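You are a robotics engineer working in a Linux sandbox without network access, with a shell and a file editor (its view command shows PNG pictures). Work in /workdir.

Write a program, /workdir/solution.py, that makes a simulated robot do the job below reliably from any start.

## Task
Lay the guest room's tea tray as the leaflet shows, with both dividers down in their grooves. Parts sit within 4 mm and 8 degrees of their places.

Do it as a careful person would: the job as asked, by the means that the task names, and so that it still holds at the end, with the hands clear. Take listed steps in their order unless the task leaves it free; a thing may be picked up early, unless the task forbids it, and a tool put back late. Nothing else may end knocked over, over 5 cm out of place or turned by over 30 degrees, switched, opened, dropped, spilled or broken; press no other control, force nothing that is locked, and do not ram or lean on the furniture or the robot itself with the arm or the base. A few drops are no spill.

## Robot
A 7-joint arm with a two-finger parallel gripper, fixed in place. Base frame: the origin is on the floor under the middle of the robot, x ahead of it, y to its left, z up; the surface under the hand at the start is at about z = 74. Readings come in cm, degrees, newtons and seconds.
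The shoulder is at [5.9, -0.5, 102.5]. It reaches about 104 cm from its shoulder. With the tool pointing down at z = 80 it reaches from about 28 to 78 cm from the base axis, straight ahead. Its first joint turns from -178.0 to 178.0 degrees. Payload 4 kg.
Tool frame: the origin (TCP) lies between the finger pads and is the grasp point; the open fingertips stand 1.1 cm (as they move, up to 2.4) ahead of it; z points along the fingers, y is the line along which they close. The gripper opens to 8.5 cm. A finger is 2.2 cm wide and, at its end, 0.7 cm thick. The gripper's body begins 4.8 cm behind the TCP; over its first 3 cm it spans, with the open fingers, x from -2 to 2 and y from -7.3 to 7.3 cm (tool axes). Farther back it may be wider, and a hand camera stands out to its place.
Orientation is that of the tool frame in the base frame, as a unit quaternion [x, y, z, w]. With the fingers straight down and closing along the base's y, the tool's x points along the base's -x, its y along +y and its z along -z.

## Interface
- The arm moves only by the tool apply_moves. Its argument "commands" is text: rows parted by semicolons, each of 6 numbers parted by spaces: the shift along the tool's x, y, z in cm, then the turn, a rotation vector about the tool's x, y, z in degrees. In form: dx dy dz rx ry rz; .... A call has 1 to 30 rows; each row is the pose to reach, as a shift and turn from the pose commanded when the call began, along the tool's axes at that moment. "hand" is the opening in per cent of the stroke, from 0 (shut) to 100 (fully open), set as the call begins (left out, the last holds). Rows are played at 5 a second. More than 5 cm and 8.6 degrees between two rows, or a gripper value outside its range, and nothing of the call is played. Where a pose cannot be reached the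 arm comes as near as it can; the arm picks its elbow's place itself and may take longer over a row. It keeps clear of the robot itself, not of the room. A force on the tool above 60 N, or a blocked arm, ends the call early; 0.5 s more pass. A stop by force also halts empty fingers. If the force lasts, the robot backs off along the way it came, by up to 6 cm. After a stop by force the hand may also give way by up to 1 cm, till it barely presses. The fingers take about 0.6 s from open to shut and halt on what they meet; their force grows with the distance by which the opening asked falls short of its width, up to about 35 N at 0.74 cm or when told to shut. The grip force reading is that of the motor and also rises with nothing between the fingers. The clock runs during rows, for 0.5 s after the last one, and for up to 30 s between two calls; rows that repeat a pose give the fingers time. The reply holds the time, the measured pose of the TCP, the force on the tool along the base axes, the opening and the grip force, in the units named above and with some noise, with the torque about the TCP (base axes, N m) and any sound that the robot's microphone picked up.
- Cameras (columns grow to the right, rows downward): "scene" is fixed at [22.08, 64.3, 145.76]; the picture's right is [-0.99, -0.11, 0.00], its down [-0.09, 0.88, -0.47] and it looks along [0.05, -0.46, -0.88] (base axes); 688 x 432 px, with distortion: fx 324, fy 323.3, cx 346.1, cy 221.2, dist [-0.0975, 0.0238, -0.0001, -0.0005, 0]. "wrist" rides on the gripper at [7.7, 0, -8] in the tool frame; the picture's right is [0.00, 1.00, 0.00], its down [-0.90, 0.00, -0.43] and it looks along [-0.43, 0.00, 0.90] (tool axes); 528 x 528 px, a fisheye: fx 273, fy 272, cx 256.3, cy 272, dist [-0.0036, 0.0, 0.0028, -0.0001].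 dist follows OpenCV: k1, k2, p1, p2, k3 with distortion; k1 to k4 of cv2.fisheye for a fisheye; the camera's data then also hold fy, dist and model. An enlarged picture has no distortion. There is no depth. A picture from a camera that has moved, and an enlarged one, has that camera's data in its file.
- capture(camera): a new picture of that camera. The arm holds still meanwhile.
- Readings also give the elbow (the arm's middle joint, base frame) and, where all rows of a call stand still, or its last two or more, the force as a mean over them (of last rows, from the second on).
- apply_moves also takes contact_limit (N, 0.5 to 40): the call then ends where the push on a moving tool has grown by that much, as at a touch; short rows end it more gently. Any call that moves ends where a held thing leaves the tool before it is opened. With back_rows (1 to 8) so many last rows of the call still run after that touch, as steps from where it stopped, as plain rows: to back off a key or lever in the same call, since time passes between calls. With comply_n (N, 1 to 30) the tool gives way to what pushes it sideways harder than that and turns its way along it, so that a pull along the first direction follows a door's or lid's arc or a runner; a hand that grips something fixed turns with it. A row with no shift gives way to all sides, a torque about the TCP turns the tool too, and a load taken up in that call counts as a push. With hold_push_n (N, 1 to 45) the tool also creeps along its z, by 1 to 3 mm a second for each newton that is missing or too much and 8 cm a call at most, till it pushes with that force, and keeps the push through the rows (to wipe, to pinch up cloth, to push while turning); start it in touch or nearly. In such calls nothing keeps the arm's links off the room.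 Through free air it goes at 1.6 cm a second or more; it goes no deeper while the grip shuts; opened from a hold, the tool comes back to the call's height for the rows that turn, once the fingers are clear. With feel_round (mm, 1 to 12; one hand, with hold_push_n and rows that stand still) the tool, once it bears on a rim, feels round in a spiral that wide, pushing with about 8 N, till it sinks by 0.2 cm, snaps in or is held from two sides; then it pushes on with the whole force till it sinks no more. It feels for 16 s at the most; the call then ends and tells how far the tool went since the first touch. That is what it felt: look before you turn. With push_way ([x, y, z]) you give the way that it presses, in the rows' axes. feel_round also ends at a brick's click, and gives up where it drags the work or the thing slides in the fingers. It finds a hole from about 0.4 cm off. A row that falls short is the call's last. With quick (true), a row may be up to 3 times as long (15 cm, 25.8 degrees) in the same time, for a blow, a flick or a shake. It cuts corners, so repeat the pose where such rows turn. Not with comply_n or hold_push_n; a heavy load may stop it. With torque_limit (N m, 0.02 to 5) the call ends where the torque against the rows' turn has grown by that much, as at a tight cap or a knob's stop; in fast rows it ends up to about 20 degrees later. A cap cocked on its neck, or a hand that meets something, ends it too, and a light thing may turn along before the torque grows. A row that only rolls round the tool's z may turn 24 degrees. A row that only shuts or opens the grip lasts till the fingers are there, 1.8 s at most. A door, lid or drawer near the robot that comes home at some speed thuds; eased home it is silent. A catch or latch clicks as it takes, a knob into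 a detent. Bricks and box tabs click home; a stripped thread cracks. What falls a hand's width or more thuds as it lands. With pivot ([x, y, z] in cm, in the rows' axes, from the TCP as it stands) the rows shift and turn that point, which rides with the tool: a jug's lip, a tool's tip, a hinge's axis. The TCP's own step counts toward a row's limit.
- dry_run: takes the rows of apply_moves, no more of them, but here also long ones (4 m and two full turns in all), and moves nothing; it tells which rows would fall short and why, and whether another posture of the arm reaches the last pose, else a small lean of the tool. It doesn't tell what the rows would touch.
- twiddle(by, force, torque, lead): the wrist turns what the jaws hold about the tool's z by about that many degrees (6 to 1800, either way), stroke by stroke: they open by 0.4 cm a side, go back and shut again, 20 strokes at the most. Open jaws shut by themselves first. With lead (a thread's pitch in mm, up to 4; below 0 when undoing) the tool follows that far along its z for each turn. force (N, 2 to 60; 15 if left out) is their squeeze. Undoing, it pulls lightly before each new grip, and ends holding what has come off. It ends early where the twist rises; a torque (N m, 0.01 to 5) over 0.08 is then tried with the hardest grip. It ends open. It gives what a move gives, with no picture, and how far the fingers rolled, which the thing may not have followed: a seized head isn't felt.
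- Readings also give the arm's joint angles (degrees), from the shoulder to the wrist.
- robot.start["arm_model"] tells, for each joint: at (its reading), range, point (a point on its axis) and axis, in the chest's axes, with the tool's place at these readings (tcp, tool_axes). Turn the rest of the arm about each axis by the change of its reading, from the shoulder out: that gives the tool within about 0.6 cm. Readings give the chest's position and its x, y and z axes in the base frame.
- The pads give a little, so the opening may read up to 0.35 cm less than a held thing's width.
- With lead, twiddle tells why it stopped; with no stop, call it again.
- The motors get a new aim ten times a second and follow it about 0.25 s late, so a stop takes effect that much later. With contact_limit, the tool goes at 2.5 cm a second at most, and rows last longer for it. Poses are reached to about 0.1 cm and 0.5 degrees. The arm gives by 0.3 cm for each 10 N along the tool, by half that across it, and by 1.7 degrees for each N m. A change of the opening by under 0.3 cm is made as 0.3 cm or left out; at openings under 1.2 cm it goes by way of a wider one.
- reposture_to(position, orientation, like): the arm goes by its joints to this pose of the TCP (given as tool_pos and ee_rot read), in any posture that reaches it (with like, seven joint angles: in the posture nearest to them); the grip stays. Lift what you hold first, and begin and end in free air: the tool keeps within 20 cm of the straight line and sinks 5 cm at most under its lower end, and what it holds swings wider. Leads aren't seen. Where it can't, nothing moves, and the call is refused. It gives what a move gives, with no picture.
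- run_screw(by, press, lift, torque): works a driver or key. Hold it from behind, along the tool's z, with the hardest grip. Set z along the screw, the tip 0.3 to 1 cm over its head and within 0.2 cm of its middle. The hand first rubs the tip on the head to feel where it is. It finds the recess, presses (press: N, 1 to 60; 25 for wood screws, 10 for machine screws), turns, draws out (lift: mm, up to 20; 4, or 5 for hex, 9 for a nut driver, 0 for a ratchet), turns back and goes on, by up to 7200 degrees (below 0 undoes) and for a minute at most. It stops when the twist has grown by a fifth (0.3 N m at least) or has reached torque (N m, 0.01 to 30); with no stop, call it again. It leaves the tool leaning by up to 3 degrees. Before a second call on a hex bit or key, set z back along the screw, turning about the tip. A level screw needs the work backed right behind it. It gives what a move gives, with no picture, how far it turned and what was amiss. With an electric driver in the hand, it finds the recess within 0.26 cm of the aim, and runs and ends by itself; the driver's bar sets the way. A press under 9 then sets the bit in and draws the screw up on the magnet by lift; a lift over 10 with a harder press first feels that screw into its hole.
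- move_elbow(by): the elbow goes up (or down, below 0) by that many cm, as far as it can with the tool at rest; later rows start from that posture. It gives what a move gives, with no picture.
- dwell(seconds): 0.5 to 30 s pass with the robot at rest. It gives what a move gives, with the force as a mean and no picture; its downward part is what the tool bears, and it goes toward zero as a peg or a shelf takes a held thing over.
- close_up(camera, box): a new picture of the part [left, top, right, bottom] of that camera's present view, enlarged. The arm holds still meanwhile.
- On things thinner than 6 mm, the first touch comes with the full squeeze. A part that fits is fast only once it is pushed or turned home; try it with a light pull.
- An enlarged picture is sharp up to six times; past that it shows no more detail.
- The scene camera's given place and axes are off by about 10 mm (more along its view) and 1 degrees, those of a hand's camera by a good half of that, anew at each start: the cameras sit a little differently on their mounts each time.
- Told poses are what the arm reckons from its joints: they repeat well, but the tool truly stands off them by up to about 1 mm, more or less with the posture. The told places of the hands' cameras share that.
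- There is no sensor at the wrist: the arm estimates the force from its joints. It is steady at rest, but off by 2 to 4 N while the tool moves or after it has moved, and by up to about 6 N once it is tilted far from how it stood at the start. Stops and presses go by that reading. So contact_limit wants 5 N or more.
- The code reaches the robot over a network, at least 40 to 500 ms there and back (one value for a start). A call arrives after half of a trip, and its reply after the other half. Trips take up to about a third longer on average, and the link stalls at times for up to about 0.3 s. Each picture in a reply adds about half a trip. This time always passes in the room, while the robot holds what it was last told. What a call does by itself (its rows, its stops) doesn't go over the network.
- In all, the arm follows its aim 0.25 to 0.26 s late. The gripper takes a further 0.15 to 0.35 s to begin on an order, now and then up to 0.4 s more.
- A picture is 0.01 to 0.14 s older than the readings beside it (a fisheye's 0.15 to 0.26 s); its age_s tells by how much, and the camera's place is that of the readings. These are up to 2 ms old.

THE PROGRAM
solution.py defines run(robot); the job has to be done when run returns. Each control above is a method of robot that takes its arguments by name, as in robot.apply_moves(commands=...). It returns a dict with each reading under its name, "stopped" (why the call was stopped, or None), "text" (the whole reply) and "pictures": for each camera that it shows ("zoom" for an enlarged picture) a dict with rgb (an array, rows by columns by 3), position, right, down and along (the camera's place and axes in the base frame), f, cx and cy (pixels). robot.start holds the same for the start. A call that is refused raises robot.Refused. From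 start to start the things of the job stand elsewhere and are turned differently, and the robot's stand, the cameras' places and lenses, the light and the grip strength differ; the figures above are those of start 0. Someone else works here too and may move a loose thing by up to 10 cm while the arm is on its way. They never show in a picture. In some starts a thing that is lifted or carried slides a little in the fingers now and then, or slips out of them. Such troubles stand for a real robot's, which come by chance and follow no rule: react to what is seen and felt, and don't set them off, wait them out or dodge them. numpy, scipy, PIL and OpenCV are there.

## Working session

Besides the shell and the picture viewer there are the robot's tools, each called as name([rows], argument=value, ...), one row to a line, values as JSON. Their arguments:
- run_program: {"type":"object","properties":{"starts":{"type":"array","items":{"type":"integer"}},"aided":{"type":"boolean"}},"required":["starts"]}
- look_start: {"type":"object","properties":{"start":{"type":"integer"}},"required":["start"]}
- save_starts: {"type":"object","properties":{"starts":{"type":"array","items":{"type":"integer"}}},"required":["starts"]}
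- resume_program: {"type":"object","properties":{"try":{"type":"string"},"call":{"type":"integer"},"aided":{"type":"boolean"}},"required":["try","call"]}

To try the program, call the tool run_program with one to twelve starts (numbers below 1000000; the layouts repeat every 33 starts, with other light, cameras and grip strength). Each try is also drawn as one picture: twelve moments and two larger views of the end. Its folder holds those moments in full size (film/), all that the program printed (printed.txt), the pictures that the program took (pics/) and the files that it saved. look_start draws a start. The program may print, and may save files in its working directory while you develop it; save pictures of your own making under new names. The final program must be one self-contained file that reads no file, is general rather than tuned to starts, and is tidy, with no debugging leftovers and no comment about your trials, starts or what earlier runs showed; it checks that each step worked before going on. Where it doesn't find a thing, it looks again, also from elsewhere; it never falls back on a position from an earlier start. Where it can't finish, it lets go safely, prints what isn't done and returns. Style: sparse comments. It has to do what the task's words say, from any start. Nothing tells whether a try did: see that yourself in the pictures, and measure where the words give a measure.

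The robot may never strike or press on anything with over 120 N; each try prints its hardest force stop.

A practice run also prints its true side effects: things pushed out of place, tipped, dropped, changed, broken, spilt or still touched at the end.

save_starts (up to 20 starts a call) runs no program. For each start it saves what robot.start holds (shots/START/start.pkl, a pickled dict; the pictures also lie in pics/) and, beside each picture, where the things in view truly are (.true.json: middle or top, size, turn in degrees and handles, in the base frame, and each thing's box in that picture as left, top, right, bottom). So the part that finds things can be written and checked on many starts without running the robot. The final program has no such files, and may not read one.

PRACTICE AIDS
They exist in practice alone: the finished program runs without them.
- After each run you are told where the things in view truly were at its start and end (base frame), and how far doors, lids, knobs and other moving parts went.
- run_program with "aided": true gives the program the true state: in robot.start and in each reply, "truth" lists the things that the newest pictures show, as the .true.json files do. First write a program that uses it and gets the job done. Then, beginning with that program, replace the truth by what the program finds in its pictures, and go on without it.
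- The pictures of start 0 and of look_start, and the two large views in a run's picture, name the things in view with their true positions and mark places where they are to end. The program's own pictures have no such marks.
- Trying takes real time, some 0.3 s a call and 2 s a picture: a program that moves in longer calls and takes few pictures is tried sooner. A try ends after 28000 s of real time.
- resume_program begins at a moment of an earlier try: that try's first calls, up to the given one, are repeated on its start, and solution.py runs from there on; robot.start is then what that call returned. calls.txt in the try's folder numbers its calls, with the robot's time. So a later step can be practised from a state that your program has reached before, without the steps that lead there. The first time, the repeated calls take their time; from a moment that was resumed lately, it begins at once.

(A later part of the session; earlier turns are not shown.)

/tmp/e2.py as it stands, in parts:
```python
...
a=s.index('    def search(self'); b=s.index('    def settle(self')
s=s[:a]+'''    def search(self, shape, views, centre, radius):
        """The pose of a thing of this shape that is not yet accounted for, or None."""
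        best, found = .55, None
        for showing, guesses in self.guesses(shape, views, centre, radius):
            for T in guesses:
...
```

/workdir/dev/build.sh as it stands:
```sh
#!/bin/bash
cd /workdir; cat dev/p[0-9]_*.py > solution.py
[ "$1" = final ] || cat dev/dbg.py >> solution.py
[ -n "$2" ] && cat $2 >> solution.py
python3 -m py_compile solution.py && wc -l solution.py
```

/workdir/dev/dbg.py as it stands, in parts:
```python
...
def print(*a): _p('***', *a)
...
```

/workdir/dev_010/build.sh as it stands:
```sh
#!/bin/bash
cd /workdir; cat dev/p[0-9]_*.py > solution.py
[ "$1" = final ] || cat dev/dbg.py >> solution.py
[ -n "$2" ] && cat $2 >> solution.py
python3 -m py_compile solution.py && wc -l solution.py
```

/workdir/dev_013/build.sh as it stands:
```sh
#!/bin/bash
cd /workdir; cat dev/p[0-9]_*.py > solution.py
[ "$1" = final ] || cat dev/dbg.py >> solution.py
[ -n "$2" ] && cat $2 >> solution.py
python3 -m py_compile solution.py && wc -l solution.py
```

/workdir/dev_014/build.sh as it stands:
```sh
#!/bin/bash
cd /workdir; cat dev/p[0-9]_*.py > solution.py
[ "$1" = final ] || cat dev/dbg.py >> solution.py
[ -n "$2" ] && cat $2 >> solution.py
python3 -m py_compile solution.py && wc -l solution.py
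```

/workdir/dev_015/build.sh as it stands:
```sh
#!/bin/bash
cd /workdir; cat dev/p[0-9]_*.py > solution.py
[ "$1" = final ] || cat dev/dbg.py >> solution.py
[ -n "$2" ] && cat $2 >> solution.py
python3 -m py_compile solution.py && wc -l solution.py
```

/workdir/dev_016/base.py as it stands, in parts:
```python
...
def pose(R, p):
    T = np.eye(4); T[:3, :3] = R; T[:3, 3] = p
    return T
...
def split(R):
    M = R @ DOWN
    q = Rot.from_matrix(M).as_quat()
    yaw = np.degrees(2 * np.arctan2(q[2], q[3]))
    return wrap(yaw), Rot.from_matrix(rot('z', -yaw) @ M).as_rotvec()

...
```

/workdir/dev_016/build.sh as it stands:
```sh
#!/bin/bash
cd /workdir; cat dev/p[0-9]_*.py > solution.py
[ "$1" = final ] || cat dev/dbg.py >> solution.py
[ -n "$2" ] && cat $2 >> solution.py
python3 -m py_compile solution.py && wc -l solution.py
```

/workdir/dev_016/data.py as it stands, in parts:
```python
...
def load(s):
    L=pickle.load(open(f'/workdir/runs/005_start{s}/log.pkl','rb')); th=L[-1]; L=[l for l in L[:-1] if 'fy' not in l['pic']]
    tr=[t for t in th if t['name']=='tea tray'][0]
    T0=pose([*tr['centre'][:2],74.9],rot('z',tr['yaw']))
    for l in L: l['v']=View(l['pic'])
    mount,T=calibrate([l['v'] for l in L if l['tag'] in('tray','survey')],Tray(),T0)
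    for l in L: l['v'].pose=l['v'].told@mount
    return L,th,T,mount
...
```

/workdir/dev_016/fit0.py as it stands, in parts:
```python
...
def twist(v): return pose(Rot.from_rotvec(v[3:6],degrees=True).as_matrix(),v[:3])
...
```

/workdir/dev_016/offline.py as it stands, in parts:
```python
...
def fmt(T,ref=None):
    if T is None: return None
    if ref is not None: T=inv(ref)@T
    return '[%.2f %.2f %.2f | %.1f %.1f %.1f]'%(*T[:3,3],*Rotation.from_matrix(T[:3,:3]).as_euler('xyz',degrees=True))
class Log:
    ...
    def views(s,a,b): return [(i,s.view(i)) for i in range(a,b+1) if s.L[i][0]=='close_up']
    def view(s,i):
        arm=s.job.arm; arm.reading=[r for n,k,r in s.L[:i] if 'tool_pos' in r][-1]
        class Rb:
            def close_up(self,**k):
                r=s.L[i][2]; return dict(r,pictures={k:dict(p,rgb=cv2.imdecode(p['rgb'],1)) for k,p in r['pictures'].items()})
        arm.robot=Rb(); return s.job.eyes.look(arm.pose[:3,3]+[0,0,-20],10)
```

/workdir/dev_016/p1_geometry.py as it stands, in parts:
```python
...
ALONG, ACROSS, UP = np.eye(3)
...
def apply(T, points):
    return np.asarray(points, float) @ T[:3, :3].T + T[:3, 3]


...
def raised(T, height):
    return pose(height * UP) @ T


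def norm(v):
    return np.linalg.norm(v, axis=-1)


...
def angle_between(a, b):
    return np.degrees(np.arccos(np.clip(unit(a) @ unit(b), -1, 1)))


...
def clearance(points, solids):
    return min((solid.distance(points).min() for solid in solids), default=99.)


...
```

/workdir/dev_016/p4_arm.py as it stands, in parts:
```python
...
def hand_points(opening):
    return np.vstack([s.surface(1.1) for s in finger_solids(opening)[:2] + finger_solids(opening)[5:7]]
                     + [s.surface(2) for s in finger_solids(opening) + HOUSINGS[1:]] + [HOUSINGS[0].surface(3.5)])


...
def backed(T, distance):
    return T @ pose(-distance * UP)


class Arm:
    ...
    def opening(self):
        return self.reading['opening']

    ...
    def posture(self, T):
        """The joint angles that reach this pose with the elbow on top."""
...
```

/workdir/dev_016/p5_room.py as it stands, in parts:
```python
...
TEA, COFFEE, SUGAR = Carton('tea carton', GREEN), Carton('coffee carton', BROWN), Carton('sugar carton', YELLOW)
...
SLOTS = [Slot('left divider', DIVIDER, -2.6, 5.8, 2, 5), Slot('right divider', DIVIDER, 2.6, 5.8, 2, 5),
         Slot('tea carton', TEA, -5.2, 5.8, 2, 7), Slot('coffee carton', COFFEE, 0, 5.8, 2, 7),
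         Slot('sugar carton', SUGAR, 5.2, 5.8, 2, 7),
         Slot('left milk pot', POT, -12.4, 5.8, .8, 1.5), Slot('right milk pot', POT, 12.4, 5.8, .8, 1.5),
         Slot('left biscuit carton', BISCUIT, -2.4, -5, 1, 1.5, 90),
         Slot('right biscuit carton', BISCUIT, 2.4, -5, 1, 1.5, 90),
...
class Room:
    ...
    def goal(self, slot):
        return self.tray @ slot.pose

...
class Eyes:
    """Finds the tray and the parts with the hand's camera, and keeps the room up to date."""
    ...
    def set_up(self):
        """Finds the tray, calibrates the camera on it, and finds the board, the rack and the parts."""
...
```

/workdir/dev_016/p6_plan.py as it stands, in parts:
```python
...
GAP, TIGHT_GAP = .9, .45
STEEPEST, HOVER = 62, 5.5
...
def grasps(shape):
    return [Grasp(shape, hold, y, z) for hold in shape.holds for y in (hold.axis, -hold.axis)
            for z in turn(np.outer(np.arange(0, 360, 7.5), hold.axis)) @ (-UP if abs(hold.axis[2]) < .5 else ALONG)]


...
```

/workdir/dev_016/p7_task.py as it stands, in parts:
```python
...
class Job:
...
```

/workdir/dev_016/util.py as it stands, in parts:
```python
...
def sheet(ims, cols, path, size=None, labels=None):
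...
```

run_program(starts=[16,17,18,19,20,21,22])

```text
start 16: the program ran to its end; ended at 471 s after 237 calls; force stops 0; side effects: none; picture: runs/017_start16/film.png
truly, at the start (base frame, cm): divider middle [29.1, 53.6, 78.0], turned -45.0 degrees; small cup middle [28.3, 16.6, 78.1], turned -172.0 degrees; milk pot middle [45.5, 46.4, 76.2], turned -26.0 degrees; biscuit carton middle [9.6, 40.9, 75.8], turned -70.0 degrees; divider middle [31.7, 51.1, 78.0], turned -45.0 degrees; small cup middle [66.7, 18.0, 78.1], turned 145.0 degrees; milk pot middle [46.3, 6.7, 76.2], turned -45.0 degrees; biscuit carton middle [53.9, 4.0, 75.8], turned 107.0 degrees; tea stick carton middle [62.2, 7.8, 79.3], turned -49.0 degrees; coffee stick carton middle [22.9, 46.4, 79.3], turned 177.0 degrees; sugar stick carton middle [53.4, 13.1, 79.3], turned -39.0 degrees; tea tray middle [41.0, 31.1, 77.4], turned -45.0 degrees; blue work board middle [39.2, 29.3, 75.4], turned -45.0 degrees
truly, at the end (base frame, cm): divider middle [46.7, 33.2, 79.4], turned -45.0 degrees; small cup middle [29.2, 35.9, 79.2], turned 135.0 degrees; milk pot middle [36.2, 43.8, 77.0], turned -71.0 degrees; biscuit carton middle [35.7, 29.2, 76.8], turned -135.0 degrees; divider middle [43.1, 36.9, 79.4], turned -45.0 degrees; small cup middle [45.8, 19.3, 79.2], turned -45.0 degrees; milk pot middle [53.7, 26.3, 77.0], turned -21.0 degrees; biscuit carton middle [39.1, 25.8, 76.8], turned -135.0 degrees; tea stick carton middle [41.4, 38.8, 81.3], turned -45.0 degrees; coffee stick carton middle [45.0, 35.1, 81.3], turned 135.0 degrees; sugar stick carton middle [48.7, 31.3, 81.3], turned -45.0 degrees; tea tray middle [40.9, 31.0, 77.4], turned -45.0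 degrees; blue work board middle [39.2, 29.3, 75.4], turned -45.0 degrees; tea tray leaflet middle [57.2, 59.0, 87.3], turned -38.0 degrees; towel middle [84.2, 21.5, 76.4], its own corners [[88.5, 31.7, 74.3], [93.5, 21.5, 74.3], [85.7, 9.2, 76.9], [78.0, 29.5, 74.5]], 24% lying open
237   471 *** The tray is laid.

start 17: the program ran to its end; ended at 740 s after 309 calls; force stops 0; side effects: none; picture: runs/017_start17/film.png
truly, at the start (base frame, cm): divider middle [32.7, 57.1, 78.0], turned -45.0 degrees; small cup middle [24.7, 62.1, 78.1], turned 103.0 degrees; milk pot middle [21.1, 42.6, 76.2], turned -114.0 degrees; biscuit carton middle [8.8, 51.2, 75.8], turned 139.0 degrees; divider middle [35.2, 54.6, 78.0], turned -45.0 degrees; small cup middle [71.0, 18.7, 78.1], turned -164.0 degrees; milk pot middle [49.9, 10.3, 76.2], turned -45.0 degrees; biscuit carton middle [52.3, 5.6, 75.8], turned -139.0 degrees; tea stick carton middle [63.4, 9.3, 79.3], turned -144.0 degrees; coffee stick carton middle [35.9, 72.0, 75.7], turned -101.0 degrees; sugar stick carton middle [58.3, 14.6, 79.3], turned 178.0 degrees
truly, at the end (base frame, cm): divider middle [50.5, 37.0, 79.4], turned -45.0 degrees; small cup middle [32.9, 39.5, 79.2], turned 135.0 degrees; milk pot middle [39.9, 47.5, 77.0], turned -121.0 degrees; biscuit carton middle [39.3, 32.9, 76.8], turned 45.0 degrees; divider middle [46.7, 40.5, 79.4], turned -45.0 degrees; small cup middle [49.5, 23.1, 79.2], turned -45.0 degrees; milk pot middle [57.4, 29.9, 77.0], turned -28.0 degrees; biscuit carton middle [42.8, 29.4, 76.8], turned -135.0 degrees; tea stick carton middle [44.9, 42.6, 81.3], turned -45.0 degrees; coffee stick carton middle [35.9, 72.0, 75.7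], turned -101.0 degrees; sugar stick carton middle [52.4, 35.1, 81.3], turned 135.0 degrees; tea tray middle [44.5, 34.6, 77.4], turned -45.0 degrees; blue work board middle [42.8, 32.9, 75.4], turned -45.0 degrees; tea tray leaflet middle [66.6, 57.8, 87.3], turned -48.0 degrees; towel middle [87.7, 25.0, 76.4], its own corners [[92.1, 35.2, 74.3], [97.0, 25.0, 74.3], [89.3, 12.7, 76.9], [81.5, 33.0, 74.5]], 24% lying open
 230 *** coffee carton: the coffee carton cannot be taken where it lies
103   257 *** coffee carton: the coffee carton cannot be taken where it lies
112   284 *** coffee carton: the coffee carton cannot be taken where it lies
121   310 *** coffee carton: the coffee carton cannot be taken where it lies
130   336 *** coffee carton: the coffee carton cannot be taken where it lies
256   603 *** right cup: the cup is no longer there
284   667 *** coffee carton: the coffee carton cannot be taken where it lies
293   693 *** coffee carton: the coffee carton cannot be taken where it lies
302   720 *** coffee carton: the coffee carton cannot be taken where it lies
309   740 *** Not done: coffee carton

start 18: the program ran to its end; ended at 548 s after 267 calls; force stops 0; side effects: none; picture: runs/017_start18/film.png
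truly, at the start (base frame, cm): divider middle [39.7, 64.2, 78.0], turned -45.0 degrees; small cup middle [45.5, 26.2, 78.1], turned -46.0 degrees; milk pot middle [11.9, 58.8, 75.7], turned 17.0 degrees; biscuit carton middle [30.5, 40.4, 75.8], turned 1.0 degrees; divider middle [42.3, 61.7, 78.0], turned -45.0 degrees; small cup middle [79.9, 27.3, 78.1], turned -28.0 degrees; milk pot middle [58.1, 14.3, 76.2], turned 124.0 degrees; biscuit carton middle [66.0, 8.5, 75.8], turned 42.0 degrees; tea stick carton middle [71.0, 13.0, 79.3], turned -119.0 degrees; coffee stick carton middle [49.6, 62.5, 79.3], turned -126.0 degrees; sugar stick carton middle [67.4, 24.3, 79.3], turned -110.0 degrees
truly, at the end (base frame, cm): divider middle [57.6, 44.0, 79.4], turned -45.0 degrees; small cup middle [40.0, 46.6, 79.2], turned 135.0 degrees; milk pot middle [46.9, 54.5, 77.0], turned -9.0 degrees; biscuit carton middle [46.4, 39.9, 76.8], turned 45.0 degrees; divider middle [53.9, 47.7, 79.4], turned -45.0 degrees; small cup middle [56.5, 30.1, 79.2], turned -45.0 degrees; milk pot middle [64.5, 37.0, 77.0], turned 138.0 degrees; biscuit carton middle [49.8, 36.5, 76.8], turned 45.0 degrees; tea stick carton middle [52.0, 49.4, 81.3], turned -45.0 degrees; coffee stick carton middle [55.8, 45.8, 81.3], turned -45.0 degrees; sugar stick carton middle [59.5, 42.0, 81.3], turned -46.0 degrees; tea tray middle [51.6, 41.7, 77.4], turned -45.0 degrees; blue work board middle [49.9, 40.0, 75.4], turned -45.0 degrees; tea tray leaflet middle [66.7, 68.4, 87.3], turned -40.0 degrees; towel middle [94.8, 32.1, 76.4], its own corners [[99.2, 42.3, 74.3], [104.1, 32.1, 74.3], [96.3, 19.8, 76.9], [88.6, 40.1, 74.5]], 24% lying open
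 89   198 *** coffee carton: the coffee carton slipped out
267   548 *** The tray is laid.

start 19: the program ran to its end; ended at 669 s after 311 calls; force stops 0; side effects: none; picture: runs/017_start19/film.png
truly, at the start (base frame, cm): divider middle [36.2, 60.7, 78.0], turned -45.0 degrees; small cup middle [22.8, 50.8, 78.1], turned -9.0 degrees; milk pot middle [48.2, 57.8, 76.2], turned -157.0 degrees; biscuit carton middle [27.3, 33.5, 75.8], turned -98.0 degrees; divider middle [38.7, 58.1, 78.0], turned -45.0 degrees; small cup middle [72.6, 26.9, 78.1], turned -95.0 degrees; milk pot middle [56.3, 12.7, 76.2], turned -46.0 degrees; biscuit carton middle [64.6, 5.6, 75.8], turned -119.0 degrees; tea stick carton middle [67.0, 12.3, 79.3], turned -139.0 degrees; coffee stick carton middle [39.8, 76.2, 75.7], turned 45.0 degrees; sugar stick carton middle [60.0, 18.0, 79.3], turned 72.0 degrees; blue work board middle [46.3, 36.4, 75.4], turned -45.0 degrees; tea tray middle [48.1, 38.2, 77.4], turned -45.0 degrees
truly, at the end (base frame, cm): divider middle [54.0, 40.4, 79.4], turned -45.0 degrees; small cup middle [36.7, 42.9, 79.2], turned 135.0 degrees; milk pot middle [43.4, 51.1, 77.0], turned 156.0 degrees; biscuit carton middle [42.9, 36.3, 76.8], turned -135.0 degrees; divider middle [50.4, 44.2, 79.4], turned -45.0 degrees; small cup middle [53.0, 26.5, 79.2], turned -45.0 degrees; milk pot middle [60.9, 33.5, 77.0], turned -25.0 degrees; biscuit carton middle [46.2, 32.9, 76.8], turned -135.0 degrees; tea stick carton middle [48.5, 46.0, 81.3], turned -45.0 degrees; coffee stick carton middle [39.8, 76.2, 75.7], turned 45.0 degrees; sugar stick carton middle [55.8, 38.7, 81.3], turned 135.0 degrees; tea tray middle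 [48.1, 38.2, 77.4], turned -45.0 degrees; blue work board middle [46.3, 36.4, 75.4], turned -45.0 degrees; tea tray leaflet middle [72.8, 55.0, 87.3], turned -45.0 degrees; towel middle [91.2, 28.6, 76.4], its own corners [[95.6, 38.7, 74.3], [100.6, 28.6, 74.3], [92.8, 16.3, 76.9], [85.1, 36.6, 74.5]], 24% lying open
offee carton: the coffee carton cannot be taken where it lies
103   226 *** coffee carton: the coffee carton cannot be taken where it lies
112   252 *** coffee carton: the coffee carton cannot be taken where it lies
121   277 *** coffee carton: the coffee carton cannot be taken where it lies
130   302 *** coffee carton: the coffee carton cannot be taken where it lies
180   404 *** right milk pot: the milk pot is no longer there
286   597 *** coffee carton: the coffee carton cannot be taken where it lies
295   623 *** coffee carton: the coffee carton cannot be taken where it lies
304   649 *** coffee carton: the coffee carton cannot be taken where it lies
311   668 *** Not done: coffee carton

start 20: the program ran to its end; ended at 484 s after 234 calls; force stops 0; side effects: none; picture: runs/017_start20/film.png
truly, at the start (base frame, cm): divider middle [39.7, 50.1, 78.0], turned -45.0 degrees; small cup middle [40.6, 11.7, 78.1], turned 122.0 degrees; milk pot middle [29.0, 45.1, 76.2], turned -134.0 degrees; biscuit carton middle [14.7, 43.1, 75.8], turned -52.0 degrees; divider middle [42.3, 47.5, 78.0], turned -45.0 degrees; small cup middle [76.5, 9.4, 78.1], turned 149.0 degrees; milk pot middle [59.5, 0.6, 76.2], turned -149.0 degrees; biscuit carton middle [63.5, -6.2, 75.8], turned -72.0 degrees; tea stick carton middle [71.1, 0.7, 79.3], turned 10.0 degrees; coffee stick carton middle [31.3, 60.3, 79.3], turned 109.0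 degrees; sugar stick carton middle [63.3, 6.7, 79.3], turned -111.0 degrees; tea tray middle [51.6, 27.6, 77.4], turned -45.0 degrees; blue work board middle [49.9, 25.8, 75.4], turned -45.0 degrees
truly, at the end (base frame, cm): divider middle [57.5, 29.8, 79.4], turned -45.0 degrees; small cup middle [40.0, 32.4, 79.2], turned 136.0 degrees; milk pot middle [47.0, 40.4, 77.0], turned -147.0 degrees; biscuit carton middle [46.5, 25.7, 76.8], turned -135.0 degrees; divider middle [53.9, 33.5, 79.4], turned -45.0 degrees; small cup middle [56.4, 16.0, 79.2], turned -45.0 degrees; milk pot middle [64.5, 22.8, 77.0], turned -137.0 degrees; biscuit carton middle [49.8, 22.4, 76.8], turned 44.0 degrees; tea stick carton middle [52.1, 35.4, 81.3], turned 135.0 degrees; coffee stick carton middle [55.7, 31.7, 81.3], turned 135.0 degrees; sugar stick carton middle [59.4, 28.0, 81.3], turned -46.0 degrees; tea tray middle [51.6, 27.6, 77.4], turned -45.0 degrees; blue work board middle [49.9, 25.8, 75.4], turned -45.0 degrees; tea tray leaflet middle [73.4, 49.1, 87.3], turned -56.0 degrees; towel middle [94.8, 18.0, 76.4], its own corners [[99.2, 28.1, 74.3], [104.1, 17.9, 74.3], [96.3, 5.6, 76.9], [88.6, 26.0, 74.5]], 24% lying open
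234   484 *** The tray is laid.

start 21: the program ran to its end; ended at 721 s after 300 calls; force stops 0; side effects: none; picture: runs/017_start21/film.png
truly, at the start (base frame, cm): divider middle [32.7, 50.1, 78.0], turned -45.0 degrees; small cup middle [40.5, 7.5, 78.1], turned -4.0 degrees; milk pot middle [13.6, 55.5, 75.7], turned 170.0 degrees; biscuit carton middle [15.4, 43.1, 75.8], turned -75.0 degrees; divider middle [35.2, 47.5, 78.0], turned -45.0 degrees; small cup middle [64.0, 9.2, 78.1], turned 46.0 degrees; milk pot middle [48.3, -0.1, 76.2], turned 175.0 degrees; biscuit carton middle [55.0, -5.9, 75.8], turned 167.0 degrees; tea stick carton middle [69.8, 3.7, 79.3], turned -30.0 degrees; coffee stick carton middle [25.8, 44.2, 79.3], turned -68.0 degrees; sugar stick carton middle [58.1, 1.6, 79.3], turned 27.0 degrees
truly, at the end (base frame, cm): divider middle [50.5, 29.8, 79.4], turned -45.0 degrees; small cup middle [32.9, 32.5, 79.2], turned 135.0 degrees; milk pot middle [39.8, 40.5, 77.0], turned -21.0 degrees; biscuit carton middle [42.8, 22.3, 76.8], turned -135.0 degrees; divider middle [46.8, 33.5, 79.4], turned -45.0 degrees; small cup middle [49.3, 16.0, 79.2], turned -45.0 degrees; milk pot middle [57.5, 22.9, 77.0], turned -170.0 degrees; biscuit carton middle [39.3, 25.8, 76.8], turned -135.0 degrees; tea stick carton middle [45.0, 35.3, 81.3], turned -45.0 degrees; coffee stick carton middle [48.7, 31.7, 81.3], turned -45.0 degrees; sugar stick carton middle [52.3, 28.0, 81.3], turned 135.0 degrees; tea tray middle [44.5, 27.6, 77.4], turned -45.0 degrees; blue work board middle [42.8, 25.8, 75.4], turned -45.0 degrees; tea tray leaflet middle [59.2, 55.6, 87.3], turned -37.0 degrees; towel middle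 [87.7, 18.0, 76.4], its own corners [[92.1, 28.1, 74.3], [97.0, 17.9, 74.3], [89.3, 5.6, 76.9], [81.5, 26.0, 74.5]], 24% lying open
 19    53 *** left divider: something has been moved
 47   184 *** left divider: something has been moved
 75   253 *** right divider: something has been moved
164   453 *** left milk pot: the milk pot is no longer there
300   721 *** The tray is laid.

start 22: the program ran to its end; ended at 534 s after 234 calls; force stops 0; side effects: none; picture: runs/017_start22/film.png
truly, at the start (base frame, cm): divider middle [32.7, 64.2, 78.0], turned -45.0 degrees; small cup middle [18.6, 49.7, 78.1], turned -12.0 degrees; milk pot middle [29.3, 55.6, 76.2], turned -62.0 degrees; biscuit carton middle [10.6, 62.2, 75.8], turned 46.0 degrees; divider middle [35.2, 61.7, 78.0], turned -45.0 degrees; small cup middle [68.4, 29.7, 78.1], turned 100.0 degrees; milk pot middle [70.6, 18.5, 76.2], turned -167.0 degrees; biscuit carton middle [53.2, 10.3, 75.8], turned -125.0 degrees; tea stick carton middle [62.5, 19.9, 79.3], turned 6.0 degrees; coffee stick carton middle [29.1, 70.5, 79.3], turned 132.0 degrees; sugar stick carton middle [50.9, 18.0, 79.3], turned -74.0 degrees
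truly, at the end (base frame, cm): divider middle [50.4, 44.0, 79.4], turned -45.0 degrees; small cup middle [33.0, 46.5, 79.2], turned 135.0 degrees; milk pot middle [39.9, 54.6, 77.0], turned -66.0 degrees; biscuit carton middle [39.4, 39.9, 76.8], turned 45.0 degrees; divider middle [46.8, 47.7, 79.4], turned -45.0 degrees; small cup middle [49.4, 30.0, 79.2], turned -45.0 degrees; milk pot middle [57.3, 37.0, 77.0], turned -153.0 degrees; biscuit carton middle [42.8, 36.6, 76.8], turned -135.0 degrees; tea stick carton middle [45.0, 49.4, 81.3], turned -45.0 degrees; coffee stick carton middle [48.6, 45.7, 81.3], turned 135.0 degrees; sugar stick carton middle [52.3, 42.1, 81.3], turned -45.0 degrees; tea tray middle [44.5, 41.7, 77.4], turned -45.0 degrees; blue work board middle [42.8, 40.0, 75.4], turned -45.0 degrees; tea tray leaflet middle [61.0, 69.4, 87.3], turned -54.0 degrees; towel middle [87.7, 32.1, 76.4], its own corners [[92.1, 42.3, 74.3], [97.0, 32.1, 74.3], [89.3, 19.8, 76.9], [81.5, 40.1, 74.5]], 24% lying open
234   534 *** The tray is laid.
```

```bash
cd /workdir; for r in 17 19; do grep -v "inhand\|lined" runs/017_start$r/trace.txt | awk '$1>=17 && $1<=104' | cut -c1-200 | grep -i "coffee\|setup\|plan none\|rack"; echo; done; python3 - <<'E'
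import sys; sys.path.insert(0,'/workdir/dev')
from offline import *
ims=[]
for run in ('017_start17','017_start19'):
    g=Log(run); k=[int(l.split()[0]) for l in g.tr if 'cannot be taken' in l][0]
    ims+=[v.image for _,v in g.views(k-1,k+7)][:4]
sheet(ims,4,'/tmp/a.png',470)
E
```

```text
 17    31  search rack [-22.49 7.47 0.01 | -0.0 0.0 179.9] 0.87 0.96 0.3s
 17    31  search coffee carton [-32.59 20.28 0.82 | -125.2 90.0 -1.5] 0.89 1.00 1.5s
 17    31 setup [44.50 34.73 74.88 | 0.0 0.0 -45.0] mount [-0.12 -0.17 -0.07 | -0.4 0.9 -0.3] board [0.02 -2.49 0.01 | -0.0 -0.0 0.0] rack [-22.49 7.47 0.01 | -0.0 0.0 179.9]
 76   177  plan none 0.2s
 76   177  plan none 5.3s
 76   177 *** coffee carton: the coffee carton cannot be taken where it lies
 83   197  search coffee carton [-32.54 20.29 0.81 | -133.2 90.0 -9.5] 0.90 0.93 3.5s
 85   203  plan none 0.1s
 85   203  plan none 5.4s
 85   203 *** coffee carton: the coffee carton cannot be taken where it lies
 92   224  search coffee carton [-32.57 20.29 0.82 | -134.6 90.0 -11.0] 0.90 0.93 3.8s
 94   230  plan none 0.1s
 94   230  plan none 5.5s
 94   230 *** coffee carton: the coffee carton cannot be taken where it lies
101   251  search coffee carton [-32.57 20.29 0.82 | -136.8 90.0 -13.2] 0.91 0.93 3.2s
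103   257  plan none 0.1s
103   257  plan none 5.4s
103   257 *** coffee carton: the coffee carton cannot be taken where it lies

 17    27  search rack [-22.49 7.47 0.00 | -0.0 0.0 179.9] 0.86 0.94 0.3s
 17    27  search coffee carton [-32.67 21.04 0.82 | 33.8 90.0 123.6] 0.91 1.00 1.5s
 17    27 setup [48.10 38.21 74.88 | 0.0 -0.0 -44.9] mount [-0.29 0.48 1.47 | -0.5 -0.2 -0.6] board [0.06 -2.53 0.01 | 0.0 -0.0 -0.1] rack [-22.49 7.47 0.00 | -0.0 0.0 179.9]
 76   151  plan none 0.2s
 76   151  plan none 6.5s
 76   151 *** coffee carton: the coffee carton cannot be taken where it lies
 83   171  search coffee carton [-32.71 21.08 0.81 | -39.2 90.0 50.8] 0.87 0.95 2.4s
 85   175  plan none 0.1s
 85   175  plan none 7.0s
 85   175 *** coffee carton: the coffee carton cannot be taken where it lies
 92   196  search coffee carton [-32.68 21.06 0.82 | 43.0 90.0 132.9] 0.90 0.95 2.4s
 94   200  plan none 0.1s
 94   200  plan none 7.0s
 94   200 *** coffee carton: the coffee carton cannot be taken where it lies
101   221  search coffee carton [-32.67 21.08 0.81 | -10.6 90.0 79.3] 0.90 0.94 2.7s
103   226  plan none 0.1s
103   226  plan none 7.2s
103   226 *** coffee carton: the coffee carton cannot be taken where it lies
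```

View /tmp/a.png

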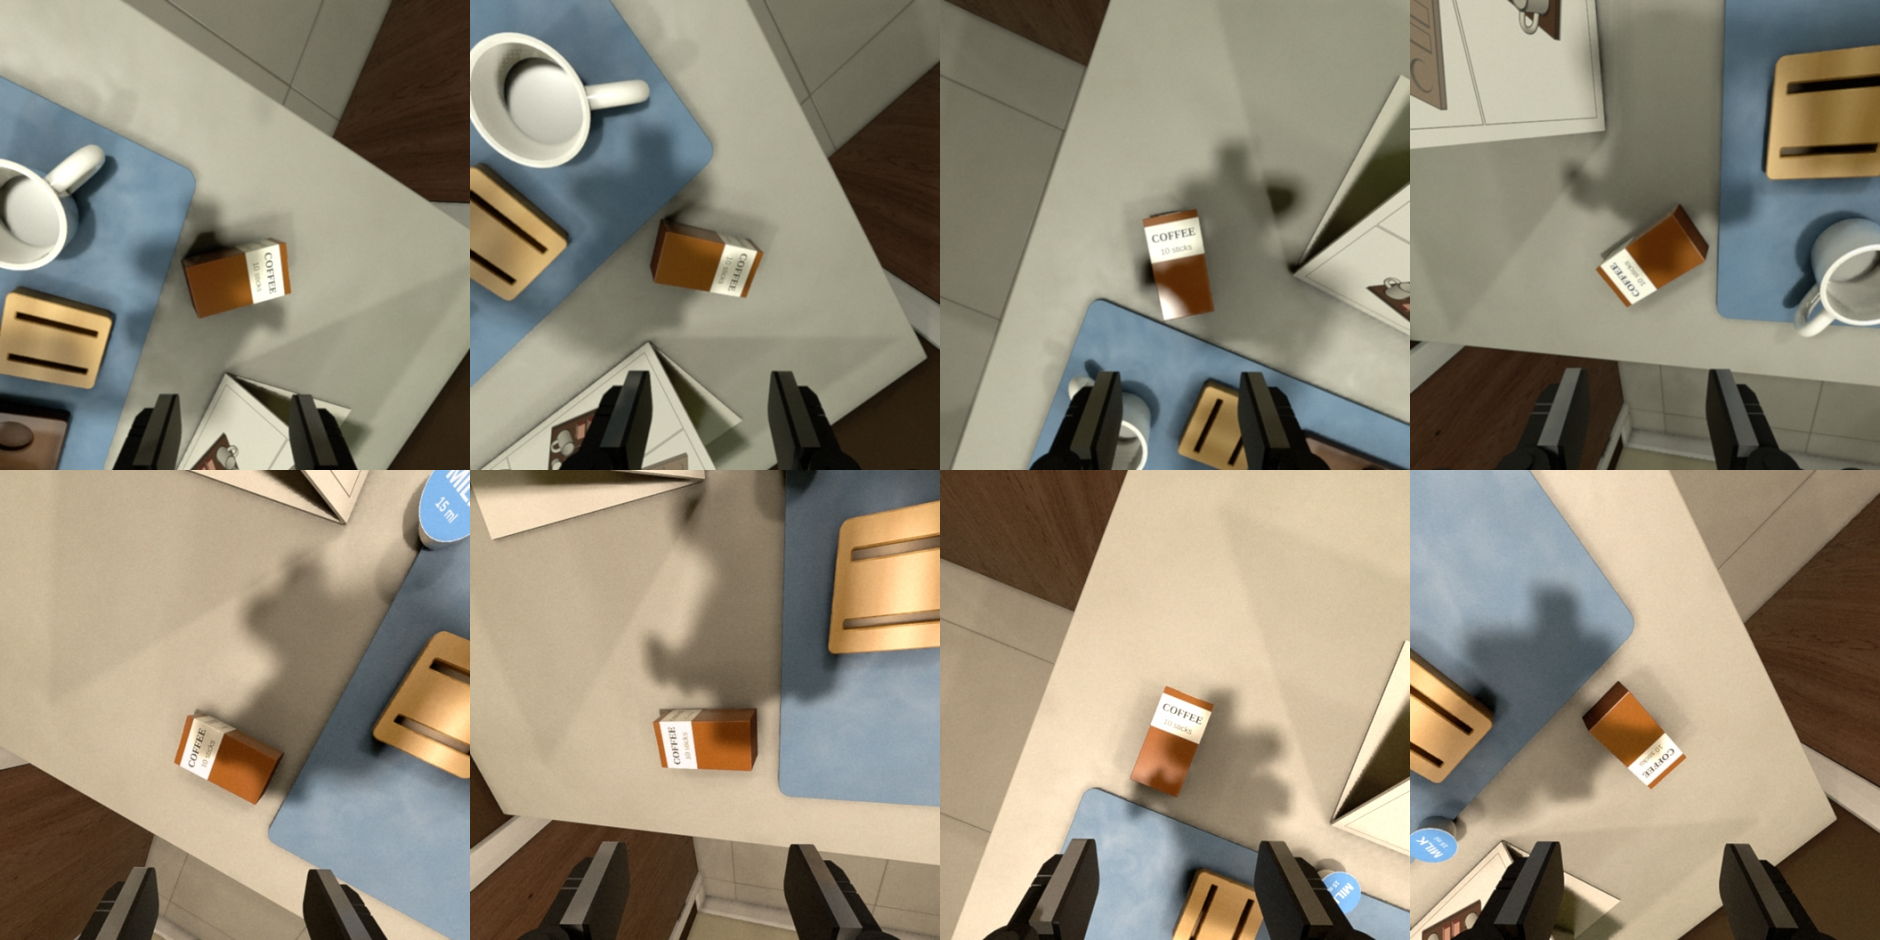

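View /workdir/runs/017_start19/film.png

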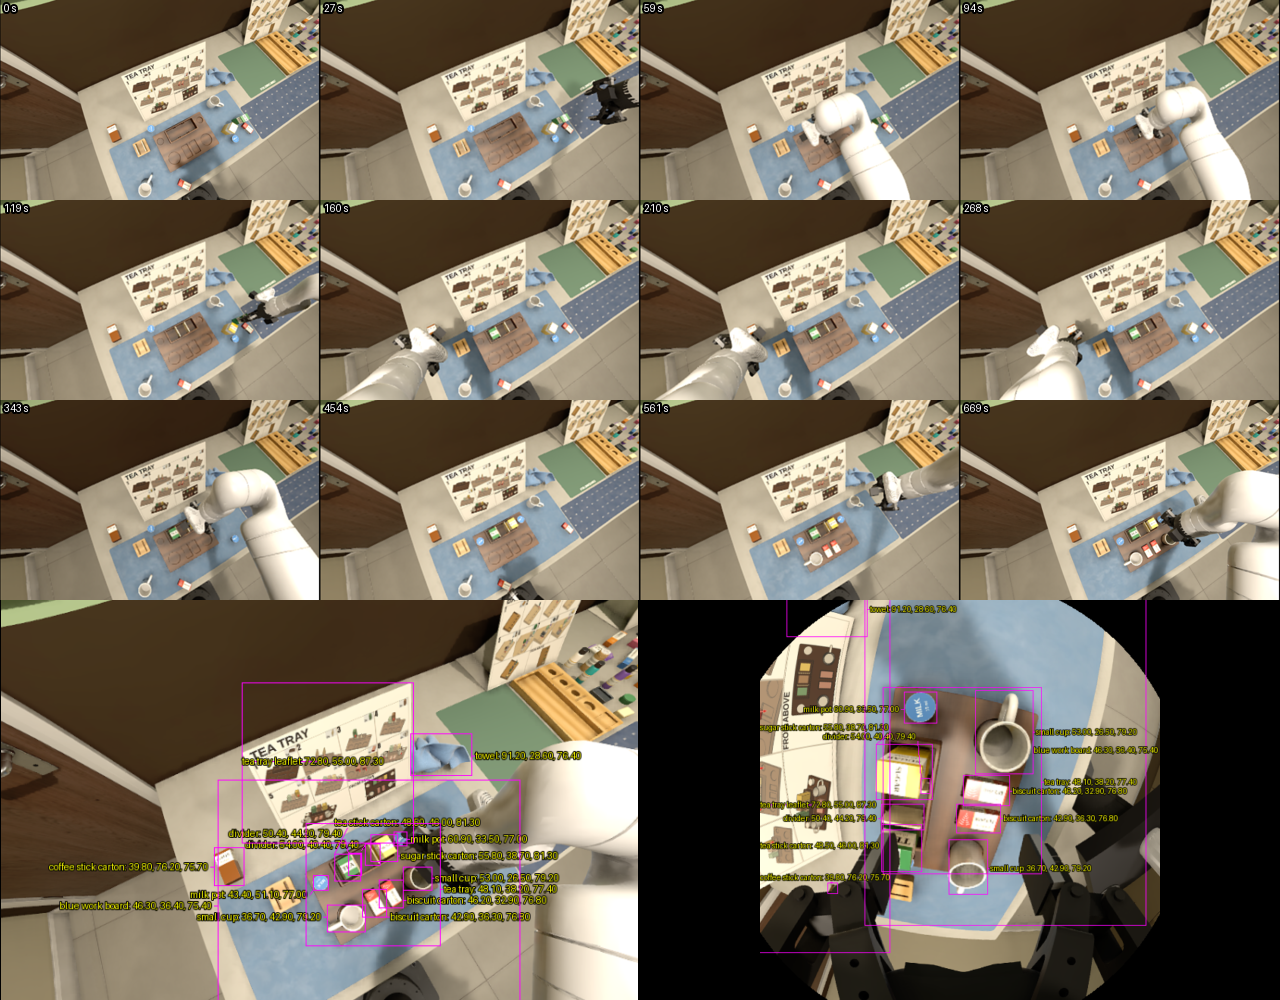

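```bash
cd /workdir; cat > /tmp/why.py <<'E'
import sys; sys.path.insert(0,'/workdir/dev')
from offline import *
for run in ('017_start17','017_start19'):
    g=Log(run); r=g.room; pl=g.job.planner; arm=g.job.arm
    part=next(p for p in r.parts if p.shape is COFFEE)
    for p,s in zip(r.parts[:3],SLOTS): p.pose=r.goal(s); p.slot=s
    print(run,fmt(part.pose),'shoulder',arm.shoulder,norm((part.pose[:3,3]-arm.shoulder)[:2]))
    floors,things=r.floors(),r.things(part); leaf=things[4]
    print(leaf.half)
    cnt=collections.Counter()
    for gr in grasps(COFFEE):
        T=part.pose@gr.pose; lean=angle_between(T[:3,2],-UP)
        if lean>=STEEPEST: continue
        why=[]
        tw=max(abs(arm.twist(T)),abs(arm.posture(T)[6]))
        if tw>150: why.append('twist')
        if not all(map(arm.reaches,(T,raised(T,6),backed(T,HOVER)))): why.append('reach')
        pts=apply(T,hand_points(gr.opening(GAP)))
        if clearance(pts,floors)<.03: why.append('floor')
        if clearance(pts,[leaf])<.25: why.append('leaf')
        if clearance(pts,[t for t in things if t is not leaf])<.25: why.append('things')
        cnt[tuple(why)]+=1
        if not set(why)-{'leaf'}: print('   ',why,'lean %.0f'%lean,'w',gr.width,'cost',gr.cost,'leaf %.1f'%clearance(pts,[leaf]),'twist %.0f'%tw, np.round(gr.pose[:3,3],1))
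    print(cnt)
E
python3 /tmp/why.py | cut -c1-200 | awk 'NR<25 || /Counter|017/'; ls shots | head -50; python3 - <<'E'
import json,glob
f=sorted(glob.glob('/workdir/shots/0/**/*.true.json',recursive=True))
for x in f:
    d=json.load(open(x)); 
    L=d if isinstance(d,list) else d.get('things',d)
    print([t for t in L if 'leaflet' in str(t)])
E
```

```text
017_start17 [35.80 72.11 75.70 | -78.7 90.0 0.0] shoulder [6.0100e+00 1.0000e-02 1.0248e+02] 78.01454876885197
[25.  5. 16.]
    ['leaf'] lean 38 w 4.6 cost 0.0 leaf -2.6 twist 46 [-0.6  0.   1.5]
    ['leaf'] lean 30 w 4.6 cost 0.0 leaf -2.6 twist 24 [-0.7  0.   1.6]
    ['leaf'] lean 23 w 4.6 cost 0.0 leaf -2.5 twist 17 [-0.7  0.   1.7]
    ['leaf'] lean 38 w 4.6 cost 5.999999999999998 leaf -2.5 twist 47 [-1.   0.   1.2]
    ['leaf'] lean 30 w 4.6 cost 5.999999999999998 leaf -2.3 twist 24 [-1.1  0.   1.4]
    ['leaf'] lean 23 w 4.6 cost 5.999999999999998 leaf -2.4 twist 17 [-1.2  0.   1.5]
    ['leaf'] lean 38 w 4.6 cost 10.799999999999999 leaf -2.7 twist 47 [-1.3  0.   1. ]
    ['leaf'] lean 30 w 4.6 cost 10.799999999999999 leaf -2.4 twist 25 [-1.4  0.   1.2]
    ['leaf'] lean 23 w 4.6 cost 10.799999999999999 leaf -2.2 twist 17 [-1.5  0.   1.4]
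    ['leaf'] lean 38 w 4.6 cost 10.0 leaf -2.7 twist 44 [-0.6  0.   2.2]
    ['leaf'] lean 30 w 4.6 cost 10.0 leaf -2.5 twist 23 [-0.7  0.   2.3]
    ['leaf'] lean 23 w 4.6 cost 10.0 leaf -2.2 twist 16 [-0.7  0.   2.4]
    ['leaf'] lean 38 w 4.6 cost 15.999999999999998 leaf -2.6 twist 44 [-1.   0.   1.9]
    ['leaf'] lean 30 w 4.6 cost 15.999999999999998 leaf -2.5 twist 24 [-1.1  0.   2.1]
    ['leaf'] lean 23 w 4.6 cost 15.999999999999998 leaf -2.3 twist 16 [-1.2  0.   2.2]
    ['leaf'] lean 38 w 4.6 cost 20.799999999999997 leaf -2.4 twist 44 [-1.3  0.   1.7]
    ['leaf'] lean 30 w 4.6 cost 20.799999999999997 leaf -2.4 twist 24 [-1.4  0.   1.9]
    ['leaf'] lean 23 w 4.6 cost 20.799999999999997 leaf -2.3 twist 16 [-1.5  0.   2.1]
    ['leaf'] lean 30 w 4.6 cost 15.0 leaf -2.9 twist 27 [-0.7  0.  -0.4]
    ['leaf'] lean 23 w 4.6 cost 15.0 leaf -2.9 twist 18 [-0.7  0.  -0.3]
    ['leaf'] lean 15 w 4.6 cost 15.0 leaf -2.8 twist 14 [-0.7  0.  -0.2]
    ['leaf'] lean 30 w 4.6 cost 21.0 leaf -2.6 twist 27 [-1.1  0.  -0.6]
Counter({('twist', 'reach', 'leaf'): 127, ('reach', 'leaf'): 111, ('twist', 'leaf'): 36, ('leaf',): 36, ('twist', 'reach', 'floor', 'leaf'): 34, ('twist', 'reach'): 21, ('reach', 'floor'): 12, ('reach
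017_start19 [39.81 76.17 75.70 | -44.9 90.0 0.0] shoulder [ 6.0100e+00 -1.0000e-02  1.0248e+02] 83.34561660199778
Counter({('reach', 'leaf'): 150, ('twist', 'reach', 'leaf'): 147, ('reach', 'floor', 'leaf'): 38, ('leaf',): 30, ('twist', 'leaf'): 29, ('twist', 'reach', 'floor', 'leaf'): 13, ('twist', 'floor', 'lea
0
1
10
11
12
13
14
15
2
3
4
5
6
7
8
9
[]
[]<sys>:0: UserWarning: Gimbal lock detected. Setting third angle to zero since it is not possible to uniquely determine all angles.
```

```bash
cd /workdir; python3 - <<'E'
import sys; sys.path.insert(0,'/workdir/dev')
from offline import *
g=Log('016_start38')
for n,k,r in g.L:
    t=[x for x in r.get('truth',[]) if 'leaflet' in str(x)]
    if t: print(t); break
ims=[g.L[0][2]['pictures']['scene']['rgb'][:,128:560]]+[v.image for _,v in g.views(1,17)]
g=Log('017_start21')
ims+=[g.L[0][2]['pictures']['scene']['rgb'][:,128:560]]+[v.image for _,v in g.views(1,17)]
sheet(ims,5,'/tmp/a.png',380)
E
```

```text
[{'name': 'tea tray leaflet', 'centre': [70.2, 53.7, 87.3], 'size': [42.0, 19.3, 26.5], 'yaw': -31.0, 'tilt': 0, 'foot_top_z': [74.0, 100.5]}]
```

View /tmp/a.png

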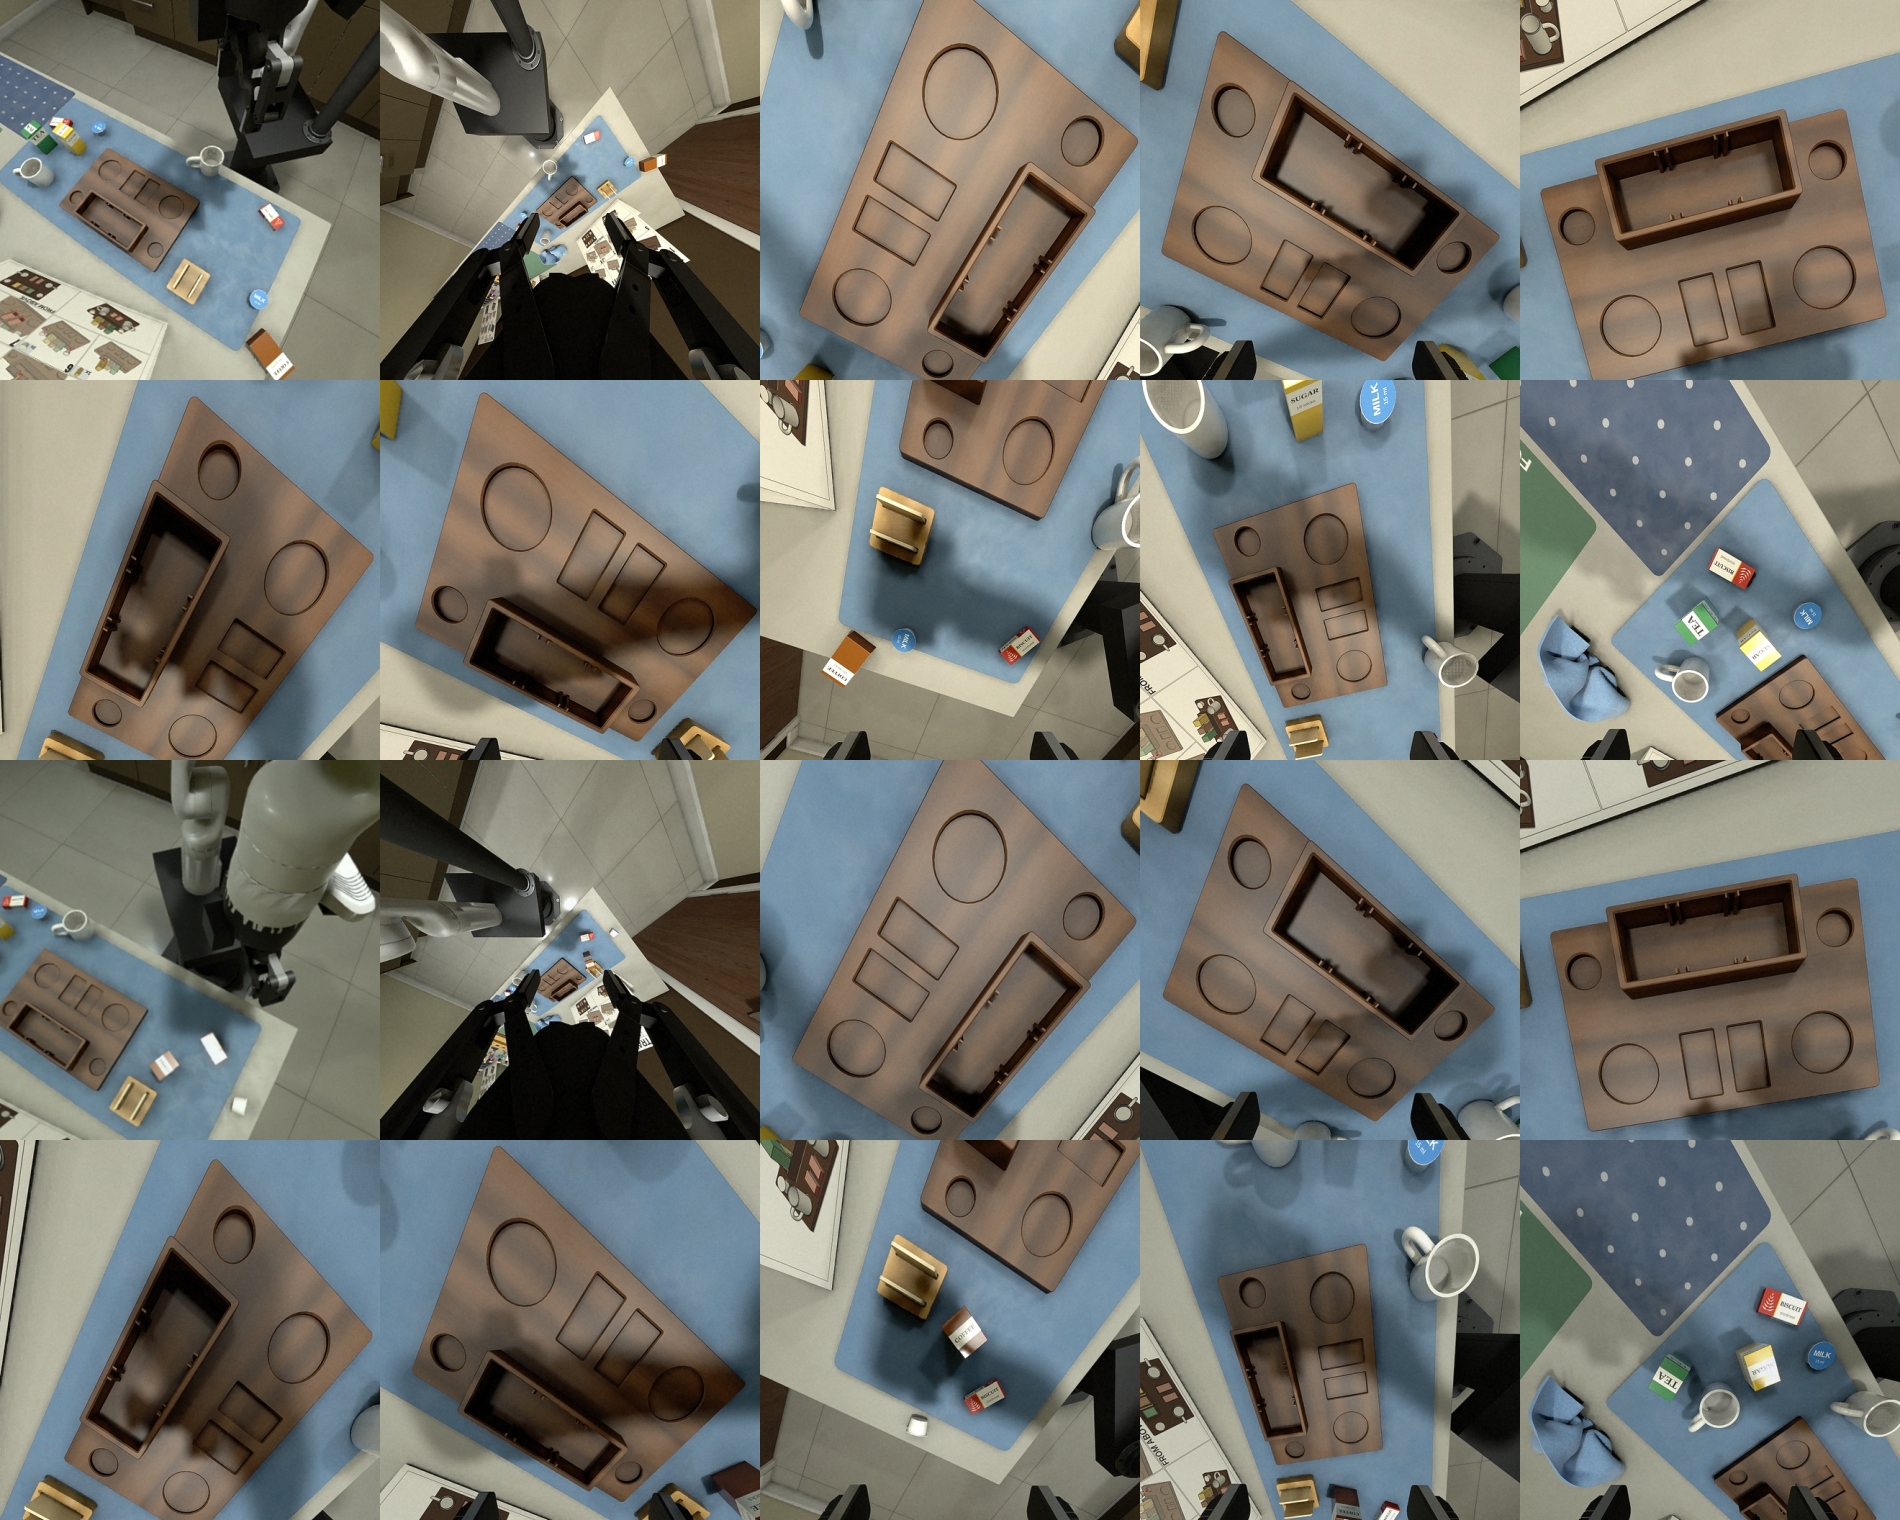

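```bash
cd /workdir; cat > dev/x7.py <<'E'


Eyes.search_all = lambda self, views: None
def _do(self):
    self.eyes.set_up()
    middle = apply(self.room.board, (0, 31, 12))
    for side, height, ahead, lean in ((0, 30, 3, 44), (60, 30, 3, 32), (-60, 30, 3, 32)):
        self.eyes.view(middle, side, height, 30, ahead, lean)
Job.do = _do
E
bash dev/build.sh dev dev/x7.py
```

```text
1868 solution.py
```

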